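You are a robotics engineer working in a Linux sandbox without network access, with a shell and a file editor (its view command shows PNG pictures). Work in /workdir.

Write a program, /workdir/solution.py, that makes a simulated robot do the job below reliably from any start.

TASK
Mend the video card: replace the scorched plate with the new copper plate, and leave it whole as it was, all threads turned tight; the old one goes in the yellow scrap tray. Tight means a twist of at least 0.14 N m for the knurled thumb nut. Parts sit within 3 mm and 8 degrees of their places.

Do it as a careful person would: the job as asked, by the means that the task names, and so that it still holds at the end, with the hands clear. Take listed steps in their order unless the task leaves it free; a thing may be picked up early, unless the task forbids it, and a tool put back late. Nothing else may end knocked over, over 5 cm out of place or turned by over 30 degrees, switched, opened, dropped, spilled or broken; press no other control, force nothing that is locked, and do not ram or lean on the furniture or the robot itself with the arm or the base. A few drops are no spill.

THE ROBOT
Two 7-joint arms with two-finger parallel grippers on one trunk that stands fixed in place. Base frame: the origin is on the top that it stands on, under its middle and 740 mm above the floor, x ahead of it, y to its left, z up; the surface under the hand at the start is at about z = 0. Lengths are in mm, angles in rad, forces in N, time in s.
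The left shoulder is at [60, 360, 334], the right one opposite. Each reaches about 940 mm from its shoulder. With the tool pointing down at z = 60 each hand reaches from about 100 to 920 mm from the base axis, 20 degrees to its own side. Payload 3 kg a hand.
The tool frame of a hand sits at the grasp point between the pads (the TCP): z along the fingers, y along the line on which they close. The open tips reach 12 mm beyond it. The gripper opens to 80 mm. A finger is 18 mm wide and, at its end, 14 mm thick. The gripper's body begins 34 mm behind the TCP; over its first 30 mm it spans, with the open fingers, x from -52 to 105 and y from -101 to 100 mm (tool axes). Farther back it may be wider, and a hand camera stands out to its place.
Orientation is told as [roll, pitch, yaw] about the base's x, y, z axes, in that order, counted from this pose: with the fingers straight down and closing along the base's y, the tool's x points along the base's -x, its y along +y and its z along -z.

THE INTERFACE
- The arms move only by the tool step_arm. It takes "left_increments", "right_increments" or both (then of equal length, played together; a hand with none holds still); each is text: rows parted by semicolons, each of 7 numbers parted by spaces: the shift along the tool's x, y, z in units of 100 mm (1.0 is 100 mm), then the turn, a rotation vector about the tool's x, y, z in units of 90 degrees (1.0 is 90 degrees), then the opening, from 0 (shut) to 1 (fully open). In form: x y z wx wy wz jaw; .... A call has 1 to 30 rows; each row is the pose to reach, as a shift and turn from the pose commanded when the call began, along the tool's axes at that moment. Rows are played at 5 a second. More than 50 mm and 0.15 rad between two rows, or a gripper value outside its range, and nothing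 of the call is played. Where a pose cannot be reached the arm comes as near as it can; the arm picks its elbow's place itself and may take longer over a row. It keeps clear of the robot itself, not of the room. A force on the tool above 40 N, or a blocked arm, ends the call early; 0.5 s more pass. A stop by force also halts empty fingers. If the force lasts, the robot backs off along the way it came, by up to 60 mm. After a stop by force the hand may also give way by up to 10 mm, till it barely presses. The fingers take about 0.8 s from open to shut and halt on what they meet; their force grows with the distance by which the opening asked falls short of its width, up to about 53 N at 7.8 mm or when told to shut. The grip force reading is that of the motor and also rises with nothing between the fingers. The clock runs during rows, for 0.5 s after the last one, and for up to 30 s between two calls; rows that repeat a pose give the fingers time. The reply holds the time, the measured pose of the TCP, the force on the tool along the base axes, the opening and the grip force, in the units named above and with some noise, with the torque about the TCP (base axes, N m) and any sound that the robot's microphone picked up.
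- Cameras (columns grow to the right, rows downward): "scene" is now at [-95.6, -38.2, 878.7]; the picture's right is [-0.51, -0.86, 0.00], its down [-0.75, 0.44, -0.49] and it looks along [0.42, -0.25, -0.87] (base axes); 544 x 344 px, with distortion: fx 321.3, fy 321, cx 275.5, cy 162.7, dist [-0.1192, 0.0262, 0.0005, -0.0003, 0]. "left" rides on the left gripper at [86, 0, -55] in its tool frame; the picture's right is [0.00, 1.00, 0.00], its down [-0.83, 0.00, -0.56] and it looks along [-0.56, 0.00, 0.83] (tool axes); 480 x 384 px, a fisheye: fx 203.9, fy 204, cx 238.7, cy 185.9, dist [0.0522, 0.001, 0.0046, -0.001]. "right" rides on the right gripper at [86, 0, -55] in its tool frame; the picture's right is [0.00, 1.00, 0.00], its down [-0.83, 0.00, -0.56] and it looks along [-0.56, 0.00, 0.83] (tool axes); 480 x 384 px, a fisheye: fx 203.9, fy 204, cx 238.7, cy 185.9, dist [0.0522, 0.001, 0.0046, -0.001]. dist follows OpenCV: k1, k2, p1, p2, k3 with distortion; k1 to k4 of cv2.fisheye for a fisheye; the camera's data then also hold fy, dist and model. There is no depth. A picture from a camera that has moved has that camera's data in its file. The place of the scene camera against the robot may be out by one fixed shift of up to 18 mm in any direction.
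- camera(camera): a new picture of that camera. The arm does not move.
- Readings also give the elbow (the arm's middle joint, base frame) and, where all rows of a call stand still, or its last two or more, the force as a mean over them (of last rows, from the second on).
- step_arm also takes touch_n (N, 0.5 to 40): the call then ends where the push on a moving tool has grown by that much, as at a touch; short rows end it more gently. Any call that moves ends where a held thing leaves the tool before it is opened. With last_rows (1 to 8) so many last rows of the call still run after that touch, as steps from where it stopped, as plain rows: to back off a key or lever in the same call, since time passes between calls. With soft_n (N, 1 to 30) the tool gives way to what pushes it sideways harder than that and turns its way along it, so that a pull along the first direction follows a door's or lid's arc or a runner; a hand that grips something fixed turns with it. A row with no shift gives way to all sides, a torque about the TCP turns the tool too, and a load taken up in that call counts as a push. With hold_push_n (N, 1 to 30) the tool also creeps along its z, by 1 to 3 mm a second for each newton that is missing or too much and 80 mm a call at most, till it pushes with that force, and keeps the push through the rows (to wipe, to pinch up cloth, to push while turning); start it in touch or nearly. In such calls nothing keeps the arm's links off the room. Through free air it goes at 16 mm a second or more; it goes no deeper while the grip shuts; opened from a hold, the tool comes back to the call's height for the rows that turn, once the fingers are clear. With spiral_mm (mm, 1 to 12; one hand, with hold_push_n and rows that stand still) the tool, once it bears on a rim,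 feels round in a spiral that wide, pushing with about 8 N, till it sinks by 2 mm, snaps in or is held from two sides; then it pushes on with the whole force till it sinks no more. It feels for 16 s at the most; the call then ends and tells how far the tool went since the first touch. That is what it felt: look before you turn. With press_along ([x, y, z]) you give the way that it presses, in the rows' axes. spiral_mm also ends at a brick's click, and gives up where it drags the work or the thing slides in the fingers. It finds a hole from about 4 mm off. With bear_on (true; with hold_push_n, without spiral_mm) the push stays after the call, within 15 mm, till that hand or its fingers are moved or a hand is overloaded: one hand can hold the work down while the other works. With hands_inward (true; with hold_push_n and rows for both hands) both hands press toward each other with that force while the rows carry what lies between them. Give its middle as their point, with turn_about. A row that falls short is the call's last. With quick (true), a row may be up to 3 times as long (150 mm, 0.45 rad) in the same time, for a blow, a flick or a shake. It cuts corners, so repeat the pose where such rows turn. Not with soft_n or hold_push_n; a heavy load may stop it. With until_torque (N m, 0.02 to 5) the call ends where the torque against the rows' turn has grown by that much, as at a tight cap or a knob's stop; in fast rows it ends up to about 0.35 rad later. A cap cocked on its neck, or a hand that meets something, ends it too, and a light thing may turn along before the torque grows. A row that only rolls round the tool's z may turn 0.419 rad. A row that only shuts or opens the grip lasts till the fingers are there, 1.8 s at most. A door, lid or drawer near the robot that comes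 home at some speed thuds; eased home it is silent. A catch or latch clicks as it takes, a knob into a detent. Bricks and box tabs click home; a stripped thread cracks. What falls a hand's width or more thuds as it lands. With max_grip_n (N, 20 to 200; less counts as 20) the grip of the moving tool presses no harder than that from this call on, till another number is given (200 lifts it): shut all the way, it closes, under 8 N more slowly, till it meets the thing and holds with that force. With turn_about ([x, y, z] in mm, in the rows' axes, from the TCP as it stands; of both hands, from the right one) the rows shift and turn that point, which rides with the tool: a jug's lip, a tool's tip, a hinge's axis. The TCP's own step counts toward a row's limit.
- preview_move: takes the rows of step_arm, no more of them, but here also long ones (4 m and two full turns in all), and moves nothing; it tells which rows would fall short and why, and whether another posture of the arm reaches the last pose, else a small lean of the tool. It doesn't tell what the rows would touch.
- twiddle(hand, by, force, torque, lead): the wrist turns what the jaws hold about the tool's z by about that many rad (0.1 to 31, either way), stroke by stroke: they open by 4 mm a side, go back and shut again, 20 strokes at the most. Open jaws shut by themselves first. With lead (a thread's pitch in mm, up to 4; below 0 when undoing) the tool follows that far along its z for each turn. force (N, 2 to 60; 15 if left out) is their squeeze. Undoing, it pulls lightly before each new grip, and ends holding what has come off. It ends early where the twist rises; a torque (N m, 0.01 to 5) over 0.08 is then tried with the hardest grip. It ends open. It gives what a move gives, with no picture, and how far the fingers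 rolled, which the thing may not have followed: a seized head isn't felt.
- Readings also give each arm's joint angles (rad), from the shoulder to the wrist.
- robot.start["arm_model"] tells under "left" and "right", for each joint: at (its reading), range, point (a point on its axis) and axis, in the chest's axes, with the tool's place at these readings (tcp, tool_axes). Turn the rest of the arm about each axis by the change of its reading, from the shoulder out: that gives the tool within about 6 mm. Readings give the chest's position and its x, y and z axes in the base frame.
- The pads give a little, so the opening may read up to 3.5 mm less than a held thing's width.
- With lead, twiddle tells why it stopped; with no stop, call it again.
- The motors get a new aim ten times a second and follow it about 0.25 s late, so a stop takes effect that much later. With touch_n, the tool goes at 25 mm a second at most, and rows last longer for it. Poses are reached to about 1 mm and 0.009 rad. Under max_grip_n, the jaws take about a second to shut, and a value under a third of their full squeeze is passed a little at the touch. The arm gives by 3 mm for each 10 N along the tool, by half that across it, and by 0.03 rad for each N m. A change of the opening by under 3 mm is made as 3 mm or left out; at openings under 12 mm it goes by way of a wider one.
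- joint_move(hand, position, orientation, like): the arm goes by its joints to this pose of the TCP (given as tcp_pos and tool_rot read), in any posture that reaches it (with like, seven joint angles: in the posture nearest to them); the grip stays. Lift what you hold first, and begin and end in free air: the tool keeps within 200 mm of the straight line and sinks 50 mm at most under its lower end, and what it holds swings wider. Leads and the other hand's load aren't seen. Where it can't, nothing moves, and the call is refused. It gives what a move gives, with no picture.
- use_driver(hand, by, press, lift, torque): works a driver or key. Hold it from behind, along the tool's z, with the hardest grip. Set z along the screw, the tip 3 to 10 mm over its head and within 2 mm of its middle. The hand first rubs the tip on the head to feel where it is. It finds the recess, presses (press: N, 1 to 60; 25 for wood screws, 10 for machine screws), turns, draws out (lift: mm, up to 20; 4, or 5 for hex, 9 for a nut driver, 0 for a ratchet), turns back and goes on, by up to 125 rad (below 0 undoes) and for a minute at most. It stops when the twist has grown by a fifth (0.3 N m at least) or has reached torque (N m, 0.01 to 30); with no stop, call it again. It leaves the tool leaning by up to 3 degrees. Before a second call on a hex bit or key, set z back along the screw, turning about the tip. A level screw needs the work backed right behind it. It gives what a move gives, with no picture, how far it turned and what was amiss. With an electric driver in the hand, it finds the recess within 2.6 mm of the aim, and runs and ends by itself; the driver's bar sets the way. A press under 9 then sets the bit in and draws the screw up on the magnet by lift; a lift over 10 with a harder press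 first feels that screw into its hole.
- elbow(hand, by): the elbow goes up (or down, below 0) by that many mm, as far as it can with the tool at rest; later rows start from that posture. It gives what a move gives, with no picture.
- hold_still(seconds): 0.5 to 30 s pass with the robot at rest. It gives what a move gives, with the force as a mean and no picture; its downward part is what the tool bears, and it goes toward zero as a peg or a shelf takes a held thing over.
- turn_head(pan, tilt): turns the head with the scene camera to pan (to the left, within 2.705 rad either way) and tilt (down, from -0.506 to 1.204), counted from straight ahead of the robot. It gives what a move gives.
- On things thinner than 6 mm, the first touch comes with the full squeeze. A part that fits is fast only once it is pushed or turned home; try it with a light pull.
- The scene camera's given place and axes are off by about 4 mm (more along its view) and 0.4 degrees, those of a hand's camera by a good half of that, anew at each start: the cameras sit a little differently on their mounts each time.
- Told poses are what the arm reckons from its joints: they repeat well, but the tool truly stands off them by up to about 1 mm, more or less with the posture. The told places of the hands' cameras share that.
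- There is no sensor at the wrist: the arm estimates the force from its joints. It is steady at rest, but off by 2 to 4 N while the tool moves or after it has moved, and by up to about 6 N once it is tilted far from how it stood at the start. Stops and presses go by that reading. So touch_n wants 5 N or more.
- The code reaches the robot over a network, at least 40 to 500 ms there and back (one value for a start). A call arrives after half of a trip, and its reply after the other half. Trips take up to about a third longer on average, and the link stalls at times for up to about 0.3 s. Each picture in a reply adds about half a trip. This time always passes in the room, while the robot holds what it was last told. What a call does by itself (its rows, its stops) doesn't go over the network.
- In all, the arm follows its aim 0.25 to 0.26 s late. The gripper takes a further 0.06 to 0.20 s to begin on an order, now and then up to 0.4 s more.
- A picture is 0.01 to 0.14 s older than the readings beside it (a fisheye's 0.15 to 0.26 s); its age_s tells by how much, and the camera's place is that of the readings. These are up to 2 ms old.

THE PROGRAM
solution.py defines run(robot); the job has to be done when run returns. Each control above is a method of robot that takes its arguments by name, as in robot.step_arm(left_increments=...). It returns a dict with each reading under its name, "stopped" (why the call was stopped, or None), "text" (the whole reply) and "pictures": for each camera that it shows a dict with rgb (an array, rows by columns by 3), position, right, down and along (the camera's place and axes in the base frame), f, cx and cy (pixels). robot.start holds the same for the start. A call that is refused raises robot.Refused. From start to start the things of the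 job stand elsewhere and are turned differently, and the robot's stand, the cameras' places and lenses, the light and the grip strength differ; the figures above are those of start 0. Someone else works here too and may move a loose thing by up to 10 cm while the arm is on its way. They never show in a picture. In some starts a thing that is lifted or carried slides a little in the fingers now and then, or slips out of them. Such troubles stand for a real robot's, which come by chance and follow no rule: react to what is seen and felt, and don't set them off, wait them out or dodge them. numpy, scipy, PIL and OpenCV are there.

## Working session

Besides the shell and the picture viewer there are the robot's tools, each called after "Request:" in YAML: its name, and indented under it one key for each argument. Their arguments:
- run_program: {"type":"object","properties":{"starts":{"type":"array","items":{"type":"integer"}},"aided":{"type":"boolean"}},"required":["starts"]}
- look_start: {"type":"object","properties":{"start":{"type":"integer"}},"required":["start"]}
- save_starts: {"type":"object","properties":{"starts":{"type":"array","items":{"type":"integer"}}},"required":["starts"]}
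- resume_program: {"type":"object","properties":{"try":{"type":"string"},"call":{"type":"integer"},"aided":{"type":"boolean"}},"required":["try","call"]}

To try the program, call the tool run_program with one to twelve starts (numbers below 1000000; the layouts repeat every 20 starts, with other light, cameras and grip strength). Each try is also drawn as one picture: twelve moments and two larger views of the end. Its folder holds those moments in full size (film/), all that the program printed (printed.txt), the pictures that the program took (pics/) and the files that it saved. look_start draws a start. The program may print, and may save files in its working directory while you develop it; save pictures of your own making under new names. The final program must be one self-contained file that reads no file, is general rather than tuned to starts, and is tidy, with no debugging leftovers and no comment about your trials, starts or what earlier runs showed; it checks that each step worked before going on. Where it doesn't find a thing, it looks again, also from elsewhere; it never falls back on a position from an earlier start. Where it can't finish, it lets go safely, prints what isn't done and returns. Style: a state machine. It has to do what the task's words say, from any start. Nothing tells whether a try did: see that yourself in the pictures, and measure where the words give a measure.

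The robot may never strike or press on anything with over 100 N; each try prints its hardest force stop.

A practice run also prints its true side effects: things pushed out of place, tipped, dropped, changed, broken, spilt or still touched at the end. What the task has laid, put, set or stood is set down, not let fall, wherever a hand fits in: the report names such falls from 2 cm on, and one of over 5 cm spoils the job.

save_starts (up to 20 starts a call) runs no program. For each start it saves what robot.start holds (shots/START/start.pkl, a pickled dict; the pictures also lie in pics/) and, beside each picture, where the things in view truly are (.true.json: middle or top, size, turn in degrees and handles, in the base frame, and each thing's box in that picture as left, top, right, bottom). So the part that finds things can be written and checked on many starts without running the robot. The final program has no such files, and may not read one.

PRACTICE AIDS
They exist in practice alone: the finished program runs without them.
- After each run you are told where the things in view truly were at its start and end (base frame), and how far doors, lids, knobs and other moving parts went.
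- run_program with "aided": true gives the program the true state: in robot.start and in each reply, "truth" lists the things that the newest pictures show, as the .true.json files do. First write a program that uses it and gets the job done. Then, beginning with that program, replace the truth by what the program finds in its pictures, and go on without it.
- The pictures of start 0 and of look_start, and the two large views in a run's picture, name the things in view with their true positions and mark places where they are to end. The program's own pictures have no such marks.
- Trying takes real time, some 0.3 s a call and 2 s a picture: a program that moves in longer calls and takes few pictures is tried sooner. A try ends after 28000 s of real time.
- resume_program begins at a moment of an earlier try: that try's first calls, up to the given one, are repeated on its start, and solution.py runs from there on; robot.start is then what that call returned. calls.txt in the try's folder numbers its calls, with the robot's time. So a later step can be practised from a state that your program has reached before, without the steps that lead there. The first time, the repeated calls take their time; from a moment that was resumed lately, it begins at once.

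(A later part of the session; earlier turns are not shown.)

```bash
cd /workdir; cat src/70_job*; cat dev/tail.py; cat dev/build.sh; cat dev/ed.py
```

```text
# ----------------------------------------------------------------------------- the job

MOST_TROUBLES_IN_A_STEP = 8
MOST_TROUBLES = 30
NUT_LOOSE_TOP = 81.0
TIGHT_TWIST = 0.18
TIGHTENING_GRIP = 32
FIRM_TURN = 0.15


class State(enum.Enum):
    SURVEY = 'find the card, the tray and the copper plate'
    UNDO_NUT = 'undo the thumb nuts'
    PARK_NUT = 'take the thumb nuts off'
    PARK_COOLER = 'take the shroud and the heat sink off'
    SCRAP_OLD_PLATE = 'put the scorched plate in the tray'
    FIT_NEW_PLATE = 'fit the copper plate'
    SEAT_COOLER = 'put the heat sink and the shroud back'
    SET_NUT = 'put the thumb nuts back'
    TIGHTEN_NUT = 'turn the thumb nuts tight'
    INSPECT = 'check the card'
    RECOVER = 'put things right after a trouble'
    DONE = 'done'


class Job:
    """The state machine. A state's method does one step and checks it; what is known then gives the next state."""

    def __init__(self, robot):
        self.robot, self.room = robot, Room()
        self.arms = {hand: Arm(robot, hand, self.room) for hand in SIDE}
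        self.hand = Handling(self.arms['right'], self.room)
        self.card, self.views = None, []
        self.shroud = Part('shroud', SHROUD, self.room)
        self.sink = Part('heat sink', SINK, self.room)
        self.old_plate = Part('scorched plate', OLD_PLATE, self.room)
        self.new_plate = Part('copper plate', NEW_PLATE, self.room)
        self.tray = Part('tray', TRAY, self.room)
        self.nuts = [Part(name, NUT, self.room) for name in ('first nut', 'second nut')]
        self.surveyed = self.inspected = False
        self.part, self.trouble = None, None

    @property
    def arm(self):
        return self.hand.arm

    def on_card(self, z, along=0.0):
        return self.card @ level(along, 0, z)

    def is_on_stud(self, nut):
        return nut is not self.hand.carried and nut.is_at(shifted(nut.home, z=2), 8)

    def next_step(self):
        """The state that comes next, and the part that it deals with."""
        if not self.surveyed:
            return State.SURVEY, None
        if not self.new_plate.fitted:
            for nut in self.nuts:
                if not nut.is_parked():
                    return (State.UNDO_NUT if self.is_on_stud(nut) else State.PARK_NUT), nut
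            for part in (self.shroud, self.sink):
                if not part.is_parked():
                    return State.PARK_COOLER, part
            if not self.old_plate.fitted:
                return State.SCRAP_OLD_PLATE, self.old_plate
            return State.FIT_NEW_PLATE, self.new_plate
        for part in (self.sink, self.shroud):
            if not part.fitted:
                return State.SEAT_COOLER, part
        for nut in reversed(self.nuts):
            if not nut.tight:
                return (State.TIGHTEN_NUT if self.is_on_stud(nut) else State.SET_NUT), nut
        return (State.DONE if self.inspected else State.INSPECT), None

    def run(self):
        troubles = []
        step = state = State.SURVEY
        while state is not State.DONE:
            self.hand.variety = 4.0 * troubles.count((step, self.part))
            try:
                getattr(self, state.name.lower())()
            except (Trouble, self.robot.Refused) as trouble:
                print(f'Trouble at "{state.value}": {trouble}.')
                troubles.append((step, self.part))
                if troubles.count(troubles[-1]) > MOST_TROUBLES_IN_A_STEP or len(troubles) > MOST_TROUBLES:
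                    break
                self.trouble, state = trouble, State.RECOVER
            else:
                step, self.part = self.next_step()
                state = step
        self.let_go()
        steps = list(State)
        left = [later.value for later in steps[steps.index(step):steps.index(State.RECOVER)]]
        print('Not done: ' + '; '.join(left) + '.' if left else 'The card is mended.')

    def let_go(self):
        """Sets down what the hand may still hold, and takes the hand away."""
        hand, arm = self.hand, self.arm
        with contextlib.suppress(Trouble, self.robot.Refused):
            if hand.carried is not None:
                self.lay_aside(self.parking_spots(hand.carried))
        with contextlib.suppress(Trouble, self.robot.Refused):
            if hand.carried is not None:
                arm.lower(arm.aim[2, 3] - 12, 6, speed=20)
                hand.release()
            hand.open_fingers()
            arm.stand_by()

    # ---- finding things

    def use(self, hand):
        """Makes one arm the working one, with the other out of its way."""
        self.arms[other(hand)].stand_by()
        self.hand.arm = self.arms[hand]

    def head_views(self):
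        yield View(self.robot.camera(camera='scene')['pictures']['scene'])
        for arm in self.arms.values():
            arm.stand_by()
        for pan, tilt in ((0, 1.2), (-0.9, 1.1), (0.9, 1.1), (0, 0.8), (-1.8, 1.1), (1.8, 1.1)):
            self.robot.turn_head(pan=pan, tilt=tilt)
            yield View(self.robot.camera(camera='scene')['pictures']['scene'])

    def calibrate(self, views, place):
        """Corrects the working camera's mount from views of the shroud; gives that one's pose, or None."""
        place, quality, shift = fit_outline(views, SHROUD, redness, place, calibrate=True)
        if quality < 0.7:
            return None
        self.arm.lens_shift = shift
        return place

    def calibrate_closely(self, views):
        """Adds views from near to those from high up; gives the shroud's pose."""
        place = self.calibrate(views + self.hand.look_round(self.shroud.place[:3, 3], TRAVEL_HEIGHT + 5), self.shroud.place)
        if place is None:
            raise Trouble('the shroud does not show clearly')
        self.arm.calibrated = True
        return place

    def change_hands(self):
        hand = self.arm.hand
        self.use(other(hand))
        try:
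            if not self.arm.calibrated:
                self.calibrate_closely(self.hand.look_round(self.shroud.place[:3, 3], OVERVIEW_HEIGHT))
        except Trouble:
            self.use(hand)

    def overview(self, hand, spot):
        """Looks down on a spot with one hand; gives the card's pose if it lies there."""
        self.use(hand)
        self.views = self.hand.look_round(spot, OVERVIEW_HEIGHT)
        for guess in list(SHROUD.guesses(self.views, spot, SHROUD_TOP, 200)):
            place = self.calibrate(self.views, guess)
            if place is not None:
                return at_height(place, 0)
        return None

    def find_card(self):
        for head_view in self.head_views():
            for spot in red_patches(head_view)[:1]:
                card = self.overview(min(SIDE, key=lambda hand: norm(spot - shoulder(hand))), spot)
                if card is not None:
                    return card
        raise Trouble('the card is not to be seen')

    def ease(self, hand):
        """How well an arm reaches the places of the job."""
        room = copy.copy(self.room)
        room.low, room.joints = {}, {side: REST for side in SIDE}
        parts = [self.sink, self.new_plate, self.old_plate, *self.nuts]
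        reached = [np.mean([room.can_stand(hand, part.place @ grip) for _, grip in part.kind.grips]) for part in parts]
        reached.append(np.mean([room.can_stand(hand, self.tray.place @ grip) for _, grip in OLD_PLATE.grips]))
        return float(np.log(np.array(reached) + 0.001).sum()) + (0.5 if hand == self.arm.hand else 0.0)

    def note_card(self, card):
        self.card = card
        self.room.work = card[:2, 3]
        self.room.low.update(card_solids(card))
        self.shroud.begin_at(self.on_card(SHROUD_TOP))
        self.sink.begin_at(self.on_card(FAN_TOP))
        self.old_plate.begin_at(self.on_card(SEAT_TOP))
        self.hand.pocket = self.old_plate.home
        for nut, end in zip(self.nuts, (1, -1)):
            nut.begin_at(self.on_card(NUT_TOP, end * STUD_SPACING))

    def locate(self, part):
        """Looks for a part round where it was last, first from near, then from high up."""
        kind = part.kind
        heights = {round(part.place[2, 3]), kind.size[2], round(part.home[2, 3])}
        taken = [nut for nut in self.nuts if kind is NUT and nut is not part]
        for height, reach in ((170, 150), (OVERVIEW_HEIGHT, 400)):
            views = self.hand.look_round(part.place[:2, 3], height)
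            fits = [kind.fit(views, guess, ANY_POSE)
                    for z in heights for guess in kind.guesses(views, part.place[:3, 3], z, reach)]
            fits = [fit for fit in fits if fit[1] > kind.sure and not any(nut.is_at(fit[0], 12) for nut in taken)]
            if fits:
                place = max(fits, key=lambda fit: fit[1])[0]
                place = min((way for _, way in any_way_round(kind, [(0, place)])), key=lambda way: gap(way, part.place)[1])
                part.put(place if tilt_of(place) > 0.1 else level(*place[:3, 3], yaw_of(place)))
                return
        raise Trouble(f'the {part.name} is not to be seen')

    def parking_spots(self, part):
        """Free places on the table for a part, as (cost, pose)."""
        step, kind = 5, part.kind
        offsets = np.arange(-440, 441, step)
        ground = carry(self.card, grid(offsets, offsets))
        free = (np.nan_to_num(colour_at(self.views, bare, ground)).max(0) > 0.5).astype(np.uint8)
        free = cv2.distanceTransform(cv2.morphologyEx(free, cv2.MORPH_CLOSE, np.ones((5, 5))), cv2.DIST_L2, 5) * step
        for solid in [solid for name, solid in self.room.low.items() if name != part.name] + self.room.tall:
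            free = np.minimum(free, solid.ground_distance(ground))
        cells = np.argwhere(norm(ground - self.card[:3, 3], axis=-1)[::3, ::3] < 330) * 3
        where = ground[cells[:, 0], cells[:, 1]]
        reach = norm((where - shoulder(self.arm.hand))[:, :2], axis=-1)
        effort = (norm(where - part.place[:3, 3], axis=-1) / 30 + np.maximum(np.abs(reach - 430) - 170, 0) / 8
                  + np.maximum(110 - self.room.tall_slack(where[:, None] + (0, 0, 90), 0), 0) / 5)
        spots = []
        for yaw in np.arange(0, max(kind.period, 0.1), math.pi / 6):
            under = cells[:, None] + np.round(carry(level(0, 0, 0, yaw), kind.underside)[:, 1::-1] / step).astype(int)
            least = free[under[..., 0], under[..., 1]].min(-1)
            cost = np.where(least < 25, np.inf, effort + np.maximum(60 - least, 0) / 4)
            for _ in range(5 if kind.period else 12):
                best = cost.argmin()
                if np.isfinite(cost[best]):
                    spots.append((cost[best], level(*where[best, :2], kind.size[2], yaw_of(self.card) + yaw)))
                    cost[norm(where - where[best], axis=-1) < 50] = np.inf
        if not spots:
            raise Trouble('there is no free place on the table')
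        cheapest = min(cost for cost, _ in spots)
        return any_way_round(kind, [(cost - cheapest, spot) for cost, spot in spots])

    def tray_spots(self):
        floor = at_height(self.tray.place, TRAY_FLOOR + OLD_PLATE.size[2])
        return any_way_round(OLD_PLATE, [(0, floor), (2, floor @ level(0, 0, 0, math.pi / 4))])

    # ---- the states

    def survey(self):
        self.room.work = None
        for arm in self.arms.values():
            arm.rise(OVERVIEW_HEIGHT + 20)
        card = self.find_card()
        tray = TRAY.find(self.views, card[:3, 3], TRAY.size[2], 450)
        plate = NEW_PLATE.find(self.views, card[:3, 3], HOLDER_TOP, 420)
        if tray is None or plate is None:
            raise Trouble('the tray or the copper plate is not to be seen')
        if (inv(card) @ tray)[1, 3] < 0:
            card = card @ level(0, 0, 0, math.pi)
        leaflet = find_leaflet(self.views, card)
        if leaflet is None:
            raise Trouble('the leaflet is not to be seen')
        self.room.tall = leaflet_solids(leaflet)
        self.tray.begin_at(tray)
        self.new_plate.begin_at(plate)
        self.note_card(card)
        best = max(SIDE, key=self.ease)
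        if best != self.arm.hand and self.overview(best, card[:3, 3]) is None:
            raise Trouble('the other hand does not see the card')
        self.note_card(at_height(self.calibrate_closely(self.views), 0))
        self.surveyed = True

    def undo_nut(self):
        """Ends with the nut in the hand, so that it can't catch in its thread again."""
        hand, arm, nut = self.hand, self.arm, self.part
        stroke = hand.take_up_turning(nut, -1)
        start, turns = arm.aim, 0.0
        while turns < 14:
            turned = hand.turn(start, stroke, FULL_GRIP)
            turns -= turned / (2 * math.pi)
            nut.put(at_height(nut.place, min(NUT_LOOSE_TOP, nut.place[2, 3] - turned * THREAD_PITCH / (2 * math.pi))))
            if nut.place[2, 3] > NUT_LOOSE_TOP - 1:
                gripped, z = arm.aim, arm.tool[2, 3]
                if arm.move(shifted(gripped, z=5), speed=5, rest=1, touch_n=12) and arm.tool[2, 3] - z > 3:
                    grip = grip_pose(0, 0, NUT.depth, 0)
                    nut.put(arm.tool @ inv(grip))
                    hand.lift(nut, grip)
                    return
                arm.move(gripped)
            start = hand.wind_back(start, turned)
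        raise Trouble('the nut does not come off')

    def lay_aside(self, spots):
        """Sets the held part down on the table and looks where it lies."""
        hand, part = self.hand, self.hand.carried
        spot = hand.bring(spots)
        hand.set_down(spot)
        part.put(level(*part.place[:2, 3], spot[2, 3], yaw_of(part.place)))
        hand.confirm(part, 12)
        part.put(part.place)

    def keep_spot_for(self, part):
        """Marks the place where a part of the cooler is likely to be put once what lies on it is off."""
        room, low = self.room, self.room.low
        over = [self.shroud, part] + [nut for nut in self.nuts if not nut.is_parked()]
        room.low = {name: solid for name, solid in low.items() if name not in [upper.name for upper in over]}
        try:
            plans = room.plans(self.arm.hand, self.hand.skims(part, part.kind.grips, self.parking_spots(part)), 2)
        finally:
            room.low = low
        if plans:
            room.low['kept for the ' + part.name] = Box(plans[0][2][1], part.kind.size)

    def park(self, part):
        for later in (self.sink, self.shroud):
            if later is not part and not later.is_parked() and 'kept for the ' + later.name not in self.room.low:
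                self.keep_spot_for(later)
        self.room.low.pop('kept for the ' + part.name, None)
        spots = self.parking_spots(part)
        if self.hand.carried is None:
            self.hand.fetch(part, spots)
        self.lay_aside(spots)

    def park_nut(self):
        self.park(self.part)

    def park_cooler(self):
        self.park(self.part)

    def scrap_old_plate(self):
        hand, plate = self.hand, self.old_plate
        hand.fetch(plate, self.tray_spots())
        spot = hand.bring(self.tray_spots())
        hand.confirm(self.tray, 12)
        hand.set_down(spot)
        plate.put(at_height(plate.place, spot[2, 3]))
        hand.confirm(plate, 15)
        plate.fitted = True

    def fit(self, part, seats, entry, play):
        """Fetches a part and lowers it into one of its seats, unless it has slid in the fingers."""
        hand = self.hand
        slid = hand.fetch(part, seats)
        if slid <= FIRM_HOLD:
            seat = hand.bring(seats)
            slid = hand.slide()
        if slid > FIRM_HOLD:
            raise Trouble(f'the {part.name} slid in the fingers')
        if not hand.insert(seat, entry, play):
            raise Trouble(f'the {part.name} does not go into its place')
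        hand.release()
        part.put(seat)
        hand.confirm(part, 3)
        part.fitted = True

    def fit_new_plate(self):
        self.fit(self.new_plate, any_way_round(NEW_PLATE, [(0, self.on_card(SEAT_TOP))]), 3, 1.5)

    def seat_cooler(self):
        foot = self.part.home[2, 3] - self.part.kind.size[2]
        self.fit(self.part, [(0, self.part.home)], STUD_TOP - foot, 2.0)

    def set_nut(self):
        seats = any_way_round(NUT, [(0, at_height(self.part.home, NUT_LOOSE_TOP))])
        self.fit(self.part, seats, STUD_TOP + NUT.size[2] - NUT_LOOSE_TOP, 3.5)

    def tighten_nut(self):
        """The twist's reading drifts as the arm moves, so only the twist that goes when the fingers open counts."""
        hand, arm, nut = self.hand, self.arm, self.part
        stroke = hand.take_up_turning(nut, 1)
        start, turns, twists = arm.aim, 0.0, [0.0]
        while min(twists[-3:]) < TIGHT_TWIST:
            if turns > 12:
                raise Trouble('the nut does not come tight')
            turned = hand.turn(start, stroke, TIGHTENING_GRIP, until_torque=TIGHT_TWIST + 0.06)
            if arm.stopped and turned + FIRM_TURN < stroke:
                turned += hand.turn(arm.aim, FIRM_TURN, TIGHTENING_GRIP)
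            turns += turned / (2 * math.pi)
            gripping = arm.twist
            arm.set_jaw(32)
            twists.append(arm.twist - gripping)
            start = hand.wind_back(start, turned)
        print(f'The {nut.name} is tight with {np.median(twists[-3:]):.2f} N m.')
        nut.put(at_height(nut.place, NUT_TOP))
        nut.tight = True

    def inspect(self):
        views = self.hand.look_round(self.card[:3, 3], TRAVEL_HEIGHT + 15)
        for part, seat in [(part, part.home) for part in (self.shroud, *self.nuts)]:
            place, quality = part.kind.fit(views, seat, ANY_POSE)
            if quality < part.kind.sure or norm(place[:3, 3] - seat[:3, 3]) > 2.5:
                part.tight = False
                raise Trouble(f'the {part.name} does not sit as it did')
        self.inspected = True

    def recover(self):
        hand = self.hand
        if hand.carried is not None:
            self.lay_aside(self.parking_spots(hand.carried))
        else:
            hand.open_fingers()
            if self.surveyed and isinstance(self.trouble, NoWay):
                self.change_hands()
            elif self.part is not None:
                self.locate(self.part)
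        if self.part is self.old_plate:
            self.locate(self.tray)


def any_way_round(kind, targets):
    return [(cost, target @ level(0, 0, 0, yaw)) for cost, target in targets for yaw in kind.same_looks()]


def run(robot):
    Job(robot).run()




# ---- development tracing
import pickle, time, traceback
np.set_printoptions(linewidth=220, suppress=True, precision=2)
FITS, LOG, TR = [], [], open('trace.txt', 'w')
def rep(m): return np.r_[m[:3, 3], np.degrees(turn_of(m))].round(2)
def trace(*a): print(*a, file=TR, flush=True)
class Spy:
    def __init__(self, robot):
        self.r, self.start, self.Refused, self.n, self.clock, self.truth = robot, robot.start, robot.Refused, 0, 0, {}
        self.cpu = time.process_time()
    def __getattr__(self, name):
        f = getattr(self.r, name)
        def call(**k):
            self.n += 1
            t_before = self.clock + time.process_time() - self.cpu
            try: r = f(**k)
            except self.Refused as e:
                trace('   #%d' % self.n, name, 'REFUSED', np.array(k.get('like', [])), np.array(k.get('position', [])), str(e)[:200]); raise
            self.clock = r.get('clock', self.clock); self.cpu = time.process_time()
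            T = r.get('truth') or []
            T = [t for t in (T if isinstance(T, list) else T['things']) if 'centre' in t]
            if name == 'camera':
                arm = JOB.arms.get(k['camera'])
                LOG.append(dict(n=self.n, cam=k['camera'], pic=r['pictures'][k['camera']], truth=T, state=STATE[0], tool=arm and arm.tool.copy(), width=arm and arm.width, shift=arm and arm.lens_shift.copy(), white=arm and np.median(arm.whites, 0)))
                trace('   #%d picture %d' % (self.n, len(LOG) - 1), '; '.join('%s %s y%s t%s' % (t['name'].split()[0] if 'plate' in t['name'] else t['name'].split()[-1], t['centre'], t['yaw'], t['tilt']) for t in T if any(w in t['name'] for w in WATCH[0])))
            elif name == 'preview_move':
                if 'short' in r['text']: trace('   #%d preview' % self.n, r['text'][:230])
            else:
                h = k.get('hand') or ('left' if 'left_increments' in k else 'right')
                opt = {a: b for a, b in k.items() if 'incr' not in a and a not in ('hand', 'position', 'orientation', 'like', 'press_along')}
                rows = k.get(h + '_increments', '').count(';') + 1
                extra = ' | '.join(l for l in r['text'].split('\n') if not l.startswith(('left', 'right', 'chest', 'head', 'clock')))[:260]
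                trace('   #%d t%.0f %s %s' % (self.n, self.clock, h[0], 'rows%d' % rows if name == 'step_arm' else name), opt or '', r[h + '_tcp_pos'], r[h + '_tool_rot'], 'F', r[h + '_force'], 'Mz', r[h + '_moment'][2], 'w', r[h + '_grip_width'], (r[h + '_joint angles'], 'dev %.2f' % np.abs(np.array(k['like']) - r[h + '_joint angles']).max()) if name == 'joint_move' else '', extra)
            return r
        return call
STATE, WATCH = [''], [()]
def wrap_method(cls, name, before=None, after=None):
    f = getattr(cls, name)
    def g(self, *a, **k):
        if before: before(self, *a, **k)
        t0 = time.process_time()
        r = f(self, *a, **k)
        if after: after(self, r, time.process_time() - t0, *a, **k)
        return r
    setattr(cls, name, g)
for _s in State:
    if hasattr(Job, _s.name.lower()):
        def _b(self, _s=_s):
            STATE[0] = _s.name; trace('==', _s.name, self.part and self.part.name, self.arm.hand, 't%.0f' % self.robot.clock)
            if _s.name == 'RECOVER': return
            WATCH[0] = ('nut',) if 'NUT' in _s.name else ('shroud', 'sink', 'fan') if 'COOLER' in _s.name else ('scorched', 'tray') if 'OLD' in _s.name else ('copper',) if 'NEW' in _s.name else ()
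        wrap_method(Job, _s.name.lower(), _b)
KINDS = {id(v): k for k, v in globals().items() if isinstance(v, Kind)}
wrap_method(Kind, 'fit', after=lambda s, r, t, views, place, *a, **k: (trace('  fit', KINDS[id(s)], len(views), rep(r[0]), 'q%.2f' % r[1], 'moved', rep(inv(place) @ r[0])), FITS.append((KINDS[id(s)], len(LOG), len(views), place, a, r))))
wrap_method(Room, 'plans', after=lambda s, r, t, *a, **k: trace('  plans', len(r), '%.1fs' % t, *([r[0][0], 'slack %.1f' % s.slack_along(a[0], [r[0][0]], r[0][1][:1] + densify(r[0][1], 30, 0.3))[0]] if r else [])))
wrap_method(Handling, 'slide', after=lambda s, r, t: trace('  slide %.2f' % r, rep(s.held)))
wrap_method(Handling, 'insert', after=lambda s, r, t, target, *a: trace('  insert', r, 'over %.2f' % s.height_over(target), rep(inv(target) @ s.arm.tool @ s.held)))
wrap_method(Job, 'calibrate', after=lambda s, r, t, *a: trace('  calibrated', r is not None and rep(r), s.arm.lens_shift * [1, 1, 1, 1000, 1000, 1000]))
wrap_method(Job, 'ease', after=lambda s, r, t, h: trace('  ease', h, round(r, 1), '%.1fs' % t))
_leaf = find_leaflet
def find_leaflet(views, card):
    r = _leaf(views, card); trace('  leaflet', None if r is None else rep(r @ level(0, 96.5))); return r
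_print = print
def print(*a, **k):
    _print(*a, **k)
    if 'file' not in k: _print('PRINT', *a, file=TR, flush=True)
def run(robot):
    global JOB
    spy = Spy(robot); JOB = Job(spy)
    try: JOB.run()
    except Exception:
        trace(traceback.format_exc()); _print(traceback.format_exc()[-600:])
    finally:
        pickle.dump(LOG, open('log.pkl', 'wb')); pickle.dump(FITS, open('fits.pkl', 'wb')); _print('end t%.0f calls %d' % (spy.clock, spy.n))
MOST_TROUBLES_IN_A_STEP = 3
#!/bin/bash
# build.sh dev|final [extra files]
cd /workdir; mode=$1; shift
if [ $mode = final ]; then cat src/*.py > solution.py; else cat src/*.py dev/tail.py "$@" > solution.py; fi
python3 -m py_compile solution.py && wc -l solution.py
def sub(path, old, new):
    path='/workdir/'+path; s=open(path).read()
    assert s.count(old)==1, (path, s.count(old), old)
    open(path,'w').write(s.replace(old,new))
def between(path, start, end, new):
    path='/workdir/'+path; s=open(path).read()
    assert s.count(start)==1, (path, s.count(start), start)
    a=s.index(start); b=s.index(end,a+1) if end else len(s)
    open(path,'w').write(s[:a]+new+s[b:])
K,P,A,V,T,H,J=('src/'+n+'.py' for n in ('20_kinematics','30_planner','40_arm','50_vision','55_things','60_handling','70_job'))
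```

```bash
cd /workdir; ls runs | tail -8; ls runs/025_start19; grep -n "^==\|slide\|PRINT\|insert" runs/025_start19/trace.txt | head -70
```

```text
022_start5
023_start0
023_start5
024_start9
025_start13
025_start19
025_start5
025_start6
calls.txt
film
film.png
fits.pkl
log.pkl
pics
printed.txt
solution.py
trace.txt
1:== SURVEY None right t0
48:== UNDO_NUT first nut right t52
83:  slide 1.82 [  0.   0.  -8.   0. 180.   0.]
84:== PARK_NUT first nut right t141
95:== UNDO_NUT second nut right t155
133:  slide 2.29 [  0.   0.  -8.   0. 180.   0.]
134:== PARK_NUT second nut right t247
143:== PARK_COOLER shroud right t260
157:  slide 0.84 [ -0.22   0.     0.9  180.    -0.    -0.  ]
166:== PARK_COOLER heat sink right t290
179:  slide 1.27 [   1.55    0.    -10.59 -179.49    0.    -13.49]
188:== SCRAP_OLD_PLATE scorched plate right t318
202:PRINT Trouble at "put the scorched plate in the tray": the scorched plate does not come away.
203:== RECOVER scorched plate right t343
245:== SCRAP_OLD_PLATE scorched plate right t386
260:  slide 1.12 [ -1.84   0.     8.74   0.   168.48   0.  ]
271:== FIT_NEW_PLATE copper plate right t418
286:  slide 0.34 [   0.2     0.      7.7  -127.28 -127.28    0.  ]
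291:  slide 1.16 [   0.2     0.      7.7  -127.28 -127.28    0.  ]
300:  insert True over 0.10 [-0.1  -0.55  0.1  -0.11  0.23  0.18]
305:== SEAT_COOLER heat sink right t464
319:  slide 1.15 [ 25.76   0.    -3.57   0.   165.5    0.  ]
324:  slide 1.06 [ 25.76   0.    -3.57   0.   165.5    0.  ]
330:  insert True over 0.10 [-0.41 -0.62  0.1  -0.    0.    0.07]
335:== SEAT_COOLER shroud right t498
353:  slide 0.65 [  0.12   0.     0.9  180.    -0.    -0.27]
358:  slide 0.61 [  0.12   0.     0.9  180.    -0.    -0.27]
367:  insert True over 0.00 [-0.14 -0.27  0.    0.17  0.11 -0.2 ]
372:== SET_NUT second nut right t543
386:  slide 1.40 [ -0.25   0.    -7.6  -46.59 173.87  -0.  ]
391:  slide 0.87 [ -0.25   0.    -7.6  -46.59 173.87  -0.  ]
396:  insert True over -0.80 [-0.15  0.63 -0.8  -0.25 -0.14 -0.01]
401:== TIGHTEN_NUT second nut right t572
784:PRINT Trouble at "turn the thumb nuts tight": the nut does not come tight.
785:== RECOVER second nut right t1212
813:== TIGHTEN_NUT second nut right t1231
1422:PRINT Trouble at "turn the thumb nuts tight": the hand was held up at the nut.
1423:== RECOVER second nut right t2179
1449:== TIGHTEN_NUT second nut right t2203
2206:PRINT Trouble at "turn the thumb nuts tight": the fingers missed the nut.
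2207:== RECOVER second nut right t3353
2233:== TIGHTEN_NUT second nut right t3376
2492:PRINT Trouble at "turn the thumb nuts tight": the hand was held up at the nut.
2501:PRINT Not done: turn the thumb nuts tight; check the card.
```

```bash
cd /workdir; cat dev/dry.py; cat dev/all.sh; cat dev/x_base.py; cat dev/t28.py
```

```text
"""Offline dry run of the planning for a layout."""
exec(open('/workdir/dev/t12.py').read().split("if __name__")[0])
import inspect
class Bot:
    class Refused(Exception): pass
    def __init__(s,i): s.start=pickle.load(open(f'/workdir/shots/{i}/start.pkl','rb'))
OUT=[]; SWITCH=[True]
def say(*a): OUT.append(' '.join(str(x) for x in a))
def fam(q): return ('F+' if q[4]>1.7 else 'F-' if q[4]<-1.7 else 'n')
def play(self,rows,**o):
    tools=densify([self.tool]+[t for t,_ in rows],30,0.3)
    c=follow(self.hand,[self.joints],tools)[0]
    self.minslack=min(getattr(self,'minslack',99),self.room.slack(self.hand,c).min())
    if np.isnan(c[-1]).any():
        k=np.isnan(c[:,0]).argmax(); say('SHORT',[f.function for f in inspect.stack()[1:5]],'%d/%d'%(k,len(c)),tools[k][:3,3].round(),c[k-1] if k else self.joints)
        if k: self.joints=self.room.joints[self.hand]=c[k-1]; self.tool=tools[k-1]
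        self.aim=self.tool.copy(); return False
    self.joints=self.room.joints[self.hand]=c[-1]; self.aim,self.jaw=rows[-1]; self.tool=self.aim.copy(); self.stopped=None
    return True
def hop(self,q):
    self.joints=self.room.joints[self.hand]=q; self.aim=tool_pose(self.hand,q); self.tool=self.aim.copy(); self.hops=getattr(self,'hops',0)+1; return True
Arm.play,Arm.hop,Arm.can_follow,Arm.look=play,hop,(lambda s,p:True),(lambda s:None)
Kind.fit=lambda s,v,p,*a,**k:(p,1.0)
Handling.holds=lambda s,k:True
Handling.slide=lambda s:0.0
def set_down(s,t): s.arm.move(t@inv(s.held)); s.release()
def insert(s,t,*a): s.arm.move(t@inv(s.held)); return True
Handling.set_down,Handling.insert=set_down,insert
_lifts=Handling.lifts
def lifts(s,*a): say('HIGH'); return _lifts(s,*a)
Handling.lifts=lifts
def make(i,force=None):
    room,card,L=room_for(i); job=Job(Bot(i)); R=job.room
    def colour(views,c,points):
        p=carry(inv(card),points); m=(p[...,0]>-310)|(p[...,1]<-75); m&=(p[...,1]>-340)&(p[...,1]<400)
        for f in [Box(level(10, y, 80), (210, 190, 80)) for y in (-360, 360)]: m&=f.ground_distance(points)>0
        m&=np.min([s.ground_distance(points) for s in room.tall[:1]+[Box(card,(262,86,1)),Box(tray,(104,104,1)),Box(L['copper plate']@level(39,0),(150,70,1))]],0)>0
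        m&=norm(points[...,:2],axis=-1)>55
        return m[None]*1.0
    globals()['colour_at']=colour
    tray=card@level(288,121,24)
    def survey():
        for arm in job.arms.values(): arm.rise(345)
        job.use(min(SIDE,key=lambda h:norm(card[:3,3]-shoulder(h))))
        job.hand.look_round(card[:3,3],OVERVIEW_HEIGHT)
        R.tall=room.tall; job.tray.begin_at(tray); job.new_plate.begin_at(at_height(L['copper plate'],19)); job.note_card(card)
        e={h:round(job.ease(h),1) for h in SIDE}; best=force or max(SIDE,key=e.get); say(e)
        if best!=job.arm.hand: job.use(best); job.hand.look_round(card[:3,3],OVERVIEW_HEIGHT)
        say('low views',len(job.hand.look_round(card[:3,3],TRAVEL_HEIGHT+5)))
        job.surveyed=True
    def undo():
        s=job.hand.take_up_turning(job.part,-1); say('stroke %.1f'%s); a=job.arm; a.play([(t,0) for t in rolled(a.aim,s,9)])
        g=grip_pose(0,0,NUT.depth,0); job.part.put(a.tool@inv(g)); job.hand.lift(job.part,g)
    def tighten():
        say('stroke %.1f'%job.hand.take_up_turning(job.part,1)); job.part.put(job.part.home); job.part.tight=True
    job.survey,job.undo_nut,job.tighten_nut=survey,undo,tighten
    return job,card
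def dry(i,force=None,until=None,verbose=True):
    job,card=make(i,force); state=State.SURVEY; short=[]; failed=None
    while state is not State.DONE and state is not until:
        t0=time.time(); OUT.clear(); part=job.part; name=state.name+(str(job.nuts.index(part)) if 'NUT' in state.name else '')
        for a in job.arms.values(): a.hops=0; a.minslack=99
        try: getattr(job,state.name.lower())(); state,job.part=job.next_step()
        except Trouble as e:
            print(i,job.arm.hand,name,'TROUBLE',e,*OUT,'%.0fs'%(time.time()-t0),flush=True)
            if failed==name or job.hand.carried is not None or not SWITCH[0]: break
            failed=name; job.use(other(job.arm.hand)); short.append('<'+job.arm.hand+'>'); continue
        line='%s %s hops %d slack %.0f %.0fs'%(name,fam(job.arm.joints),job.arm.hops,job.arm.minslack,time.time()-t0)
        if verbose: print(i,job.arm.hand,line,*OUT,rep(inv(card)@part.place)[[0,1,5]].round() if 'PARK' in name else '',flush=True)
        short.append('!'*('HIGH' in OUT)+'S'*any('SHORT' in o for o in OUT)+'%s/%d/%.0f/%.0fs'%(fam(job.arm.joints),job.arm.hops,job.arm.minslack,time.time()-t0))
    if not verbose: print(i,job.arm.hand,state.name,*short,flush=True)
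    return job,card
if __name__=='__main__' and sys.argv[0].endswith('dry.py'):
    for a in sys.argv[1].split(','):
        dry(int(a.rstrip('lr')),{'l':'left','r':'right'}.get(a[-1]),verbose=len(sys.argv)>2)
#!/bin/bash
export OMP_NUM_THREADS=1; cd /workdir
python3 dev/dry.py ${1:-0,1,2,3,10,11,13,14,17,18} $3 > tmp/d1.txt 2>&1 &
python3 dev/dry.py ${2:-4,6,9,5,7,8,12,19,15,16} $3 > tmp/d2.txt 2>&1; wait; cat tmp/d1.txt tmp/d2.txt
import re
def _undo(self):
    def prev(arm,tag,lead,tools):
        rows=densify([arm.aim,*lead],400,1.5)
        t=self.robot.r.preview_move(**{arm.hand+'_increments':rows_text(arm.aim,[(x,0.64) for x in rows+tools])})['text']
        m=re.search(r'\(row (\d+): (.*?);',t)
        k=int(m.group(1))-len(rows)-1 if m else None
        c=follow(arm.hand,[arm.joints],densify([arm.aim,*lead],30,.3)+tools)[0][-len(tools):]
        s=self.room.slack(arm.hand,c); h=self.room.hand_slack(tools)
        trace('PREV',tag,'first bad',k,m and m.group(2),'| model',int((s>0).cumprod().sum()),'hand',int((h>0).cumprod().sum()))
        return k
    self.room.low={}
    for hand,axis,angles in (('right',(60,360),(-20,-45,-65,-80,-95,-110)),):
        self.use(hand); arm=self.arm
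        for th in np.radians(angles):
            for name,turn in (('end+',math.pi/2),('end-',-math.pi/2),('back',math.pi),('diag',0.75*math.pi),('diag-',-0.75*math.pi)):
                at=lambda r,z: level(axis[0]+r*math.cos(th),axis[1]+r*math.sin(th),z,th+turn)@FINGERS_DOWN
                top=at_height(at(0,0),130); top[:2,3]=(190,130)
                try: arm.get_ready([(0,[top],None)])
                except Trouble as e: trace('NOWAY',name,th); continue
                for z in (27,70):
                    prev(arm,'%s th%.0f %s z%d (r=220-5k)'%(hand,math.degrees(th),name,z),[at(220,130),at(220,z)],[at(220-5*k,z) for k in range(26)])
    raise SystemError
Job.undo_nut=_undo
Job.calibrate_closely=lambda s,v: s.shroud.place
exec(open("/workdir/dev/why.py").read().split("if __name__")[0])
def tool(p,r): return pose(p,Rotation.from_euler('xyz',r).as_rotvec())@FINGERS_DOWN
def terms(hand,q):
    balls=arm_shape(hand,q)[0]; out=[]
    col=np.maximum(norm(balls[:,:2]-shoulder(hand)[:2],axis=-1)-BASE_KEEP_OUT,balls[:,2]-190)-BALL_RADIUS
    for k in np.argsort(np.where(MOVING_BALLS,col,999))[:3]: out.append('col L%d%s z%.0f %.0f'%(BALL_LINK[k],BALL_CENTRE[k].astype(int),balls[k,2],col[k]))
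    own=distances(balls[NEAR_BALLS],balls[FAR_BALLS])-SELF_GAPS; own[~SELF_PAIRS]=999
    for k in np.argsort(own,axis=None)[:3]:
        i,j=np.unravel_index(k,own.shape); out.append('own L%d%s-L%d%s %.0f'%(BALL_LINK[NEAR_BALLS][i],BALL_CENTRE[NEAR_BALLS][i].astype(int),BALL_LINK[FAR_BALLS][j],BALL_CENTRE[FAR_BALLS][j].astype(int),own[i,j]))
    return ' | '.join(out)
if __name__=='__main__' and sys.argv[0].endswith('t28.py'):
  q=[-2.253,-0.276,1.522,2.794,-2.464,-0.452,1.127]
  path=[tool([256,-471.2,114.8],[0,0,.655]),tool([246,-465.5,98],[0,0,.655]),tool([246,-465.5,74.6],[0,0,.655]),tool([246,-465.5,68],[0,0,.655])]
  for c in follow('right',[q],path)[0]: print(c,terms('right',c))
  print()
  q=[-2.25,-0.264,1.529,2.789,-2.494,-0.443,0.773]; t=tool([245.3,-465.8,68.4],[0,0,1.049]); R=rolled(t,-3.93)
  path=[tool([246,-465.5,98],[0,0,1.049]),t]+R+R[::-1]+[t]
  for p,c in zip(path,follow('right',[q],path)[0]): print('%.2f'%yaw_of(p@FINGERS_DOWN),c,terms('right',c))
  print()
  for q,y in (([-1.244,0.126,1.723,2.796,2.787,-0.384,1.993],1.958),([-1.23,0.138,1.71,2.798,2.763,-0.386,1.751],2.227)):
    path=[tool([245.5,-294,z],[0,0,y]) for z in (96,80,68)]
    for c in follow('right',[q],path)[0]: print(c,terms('right',c))
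```

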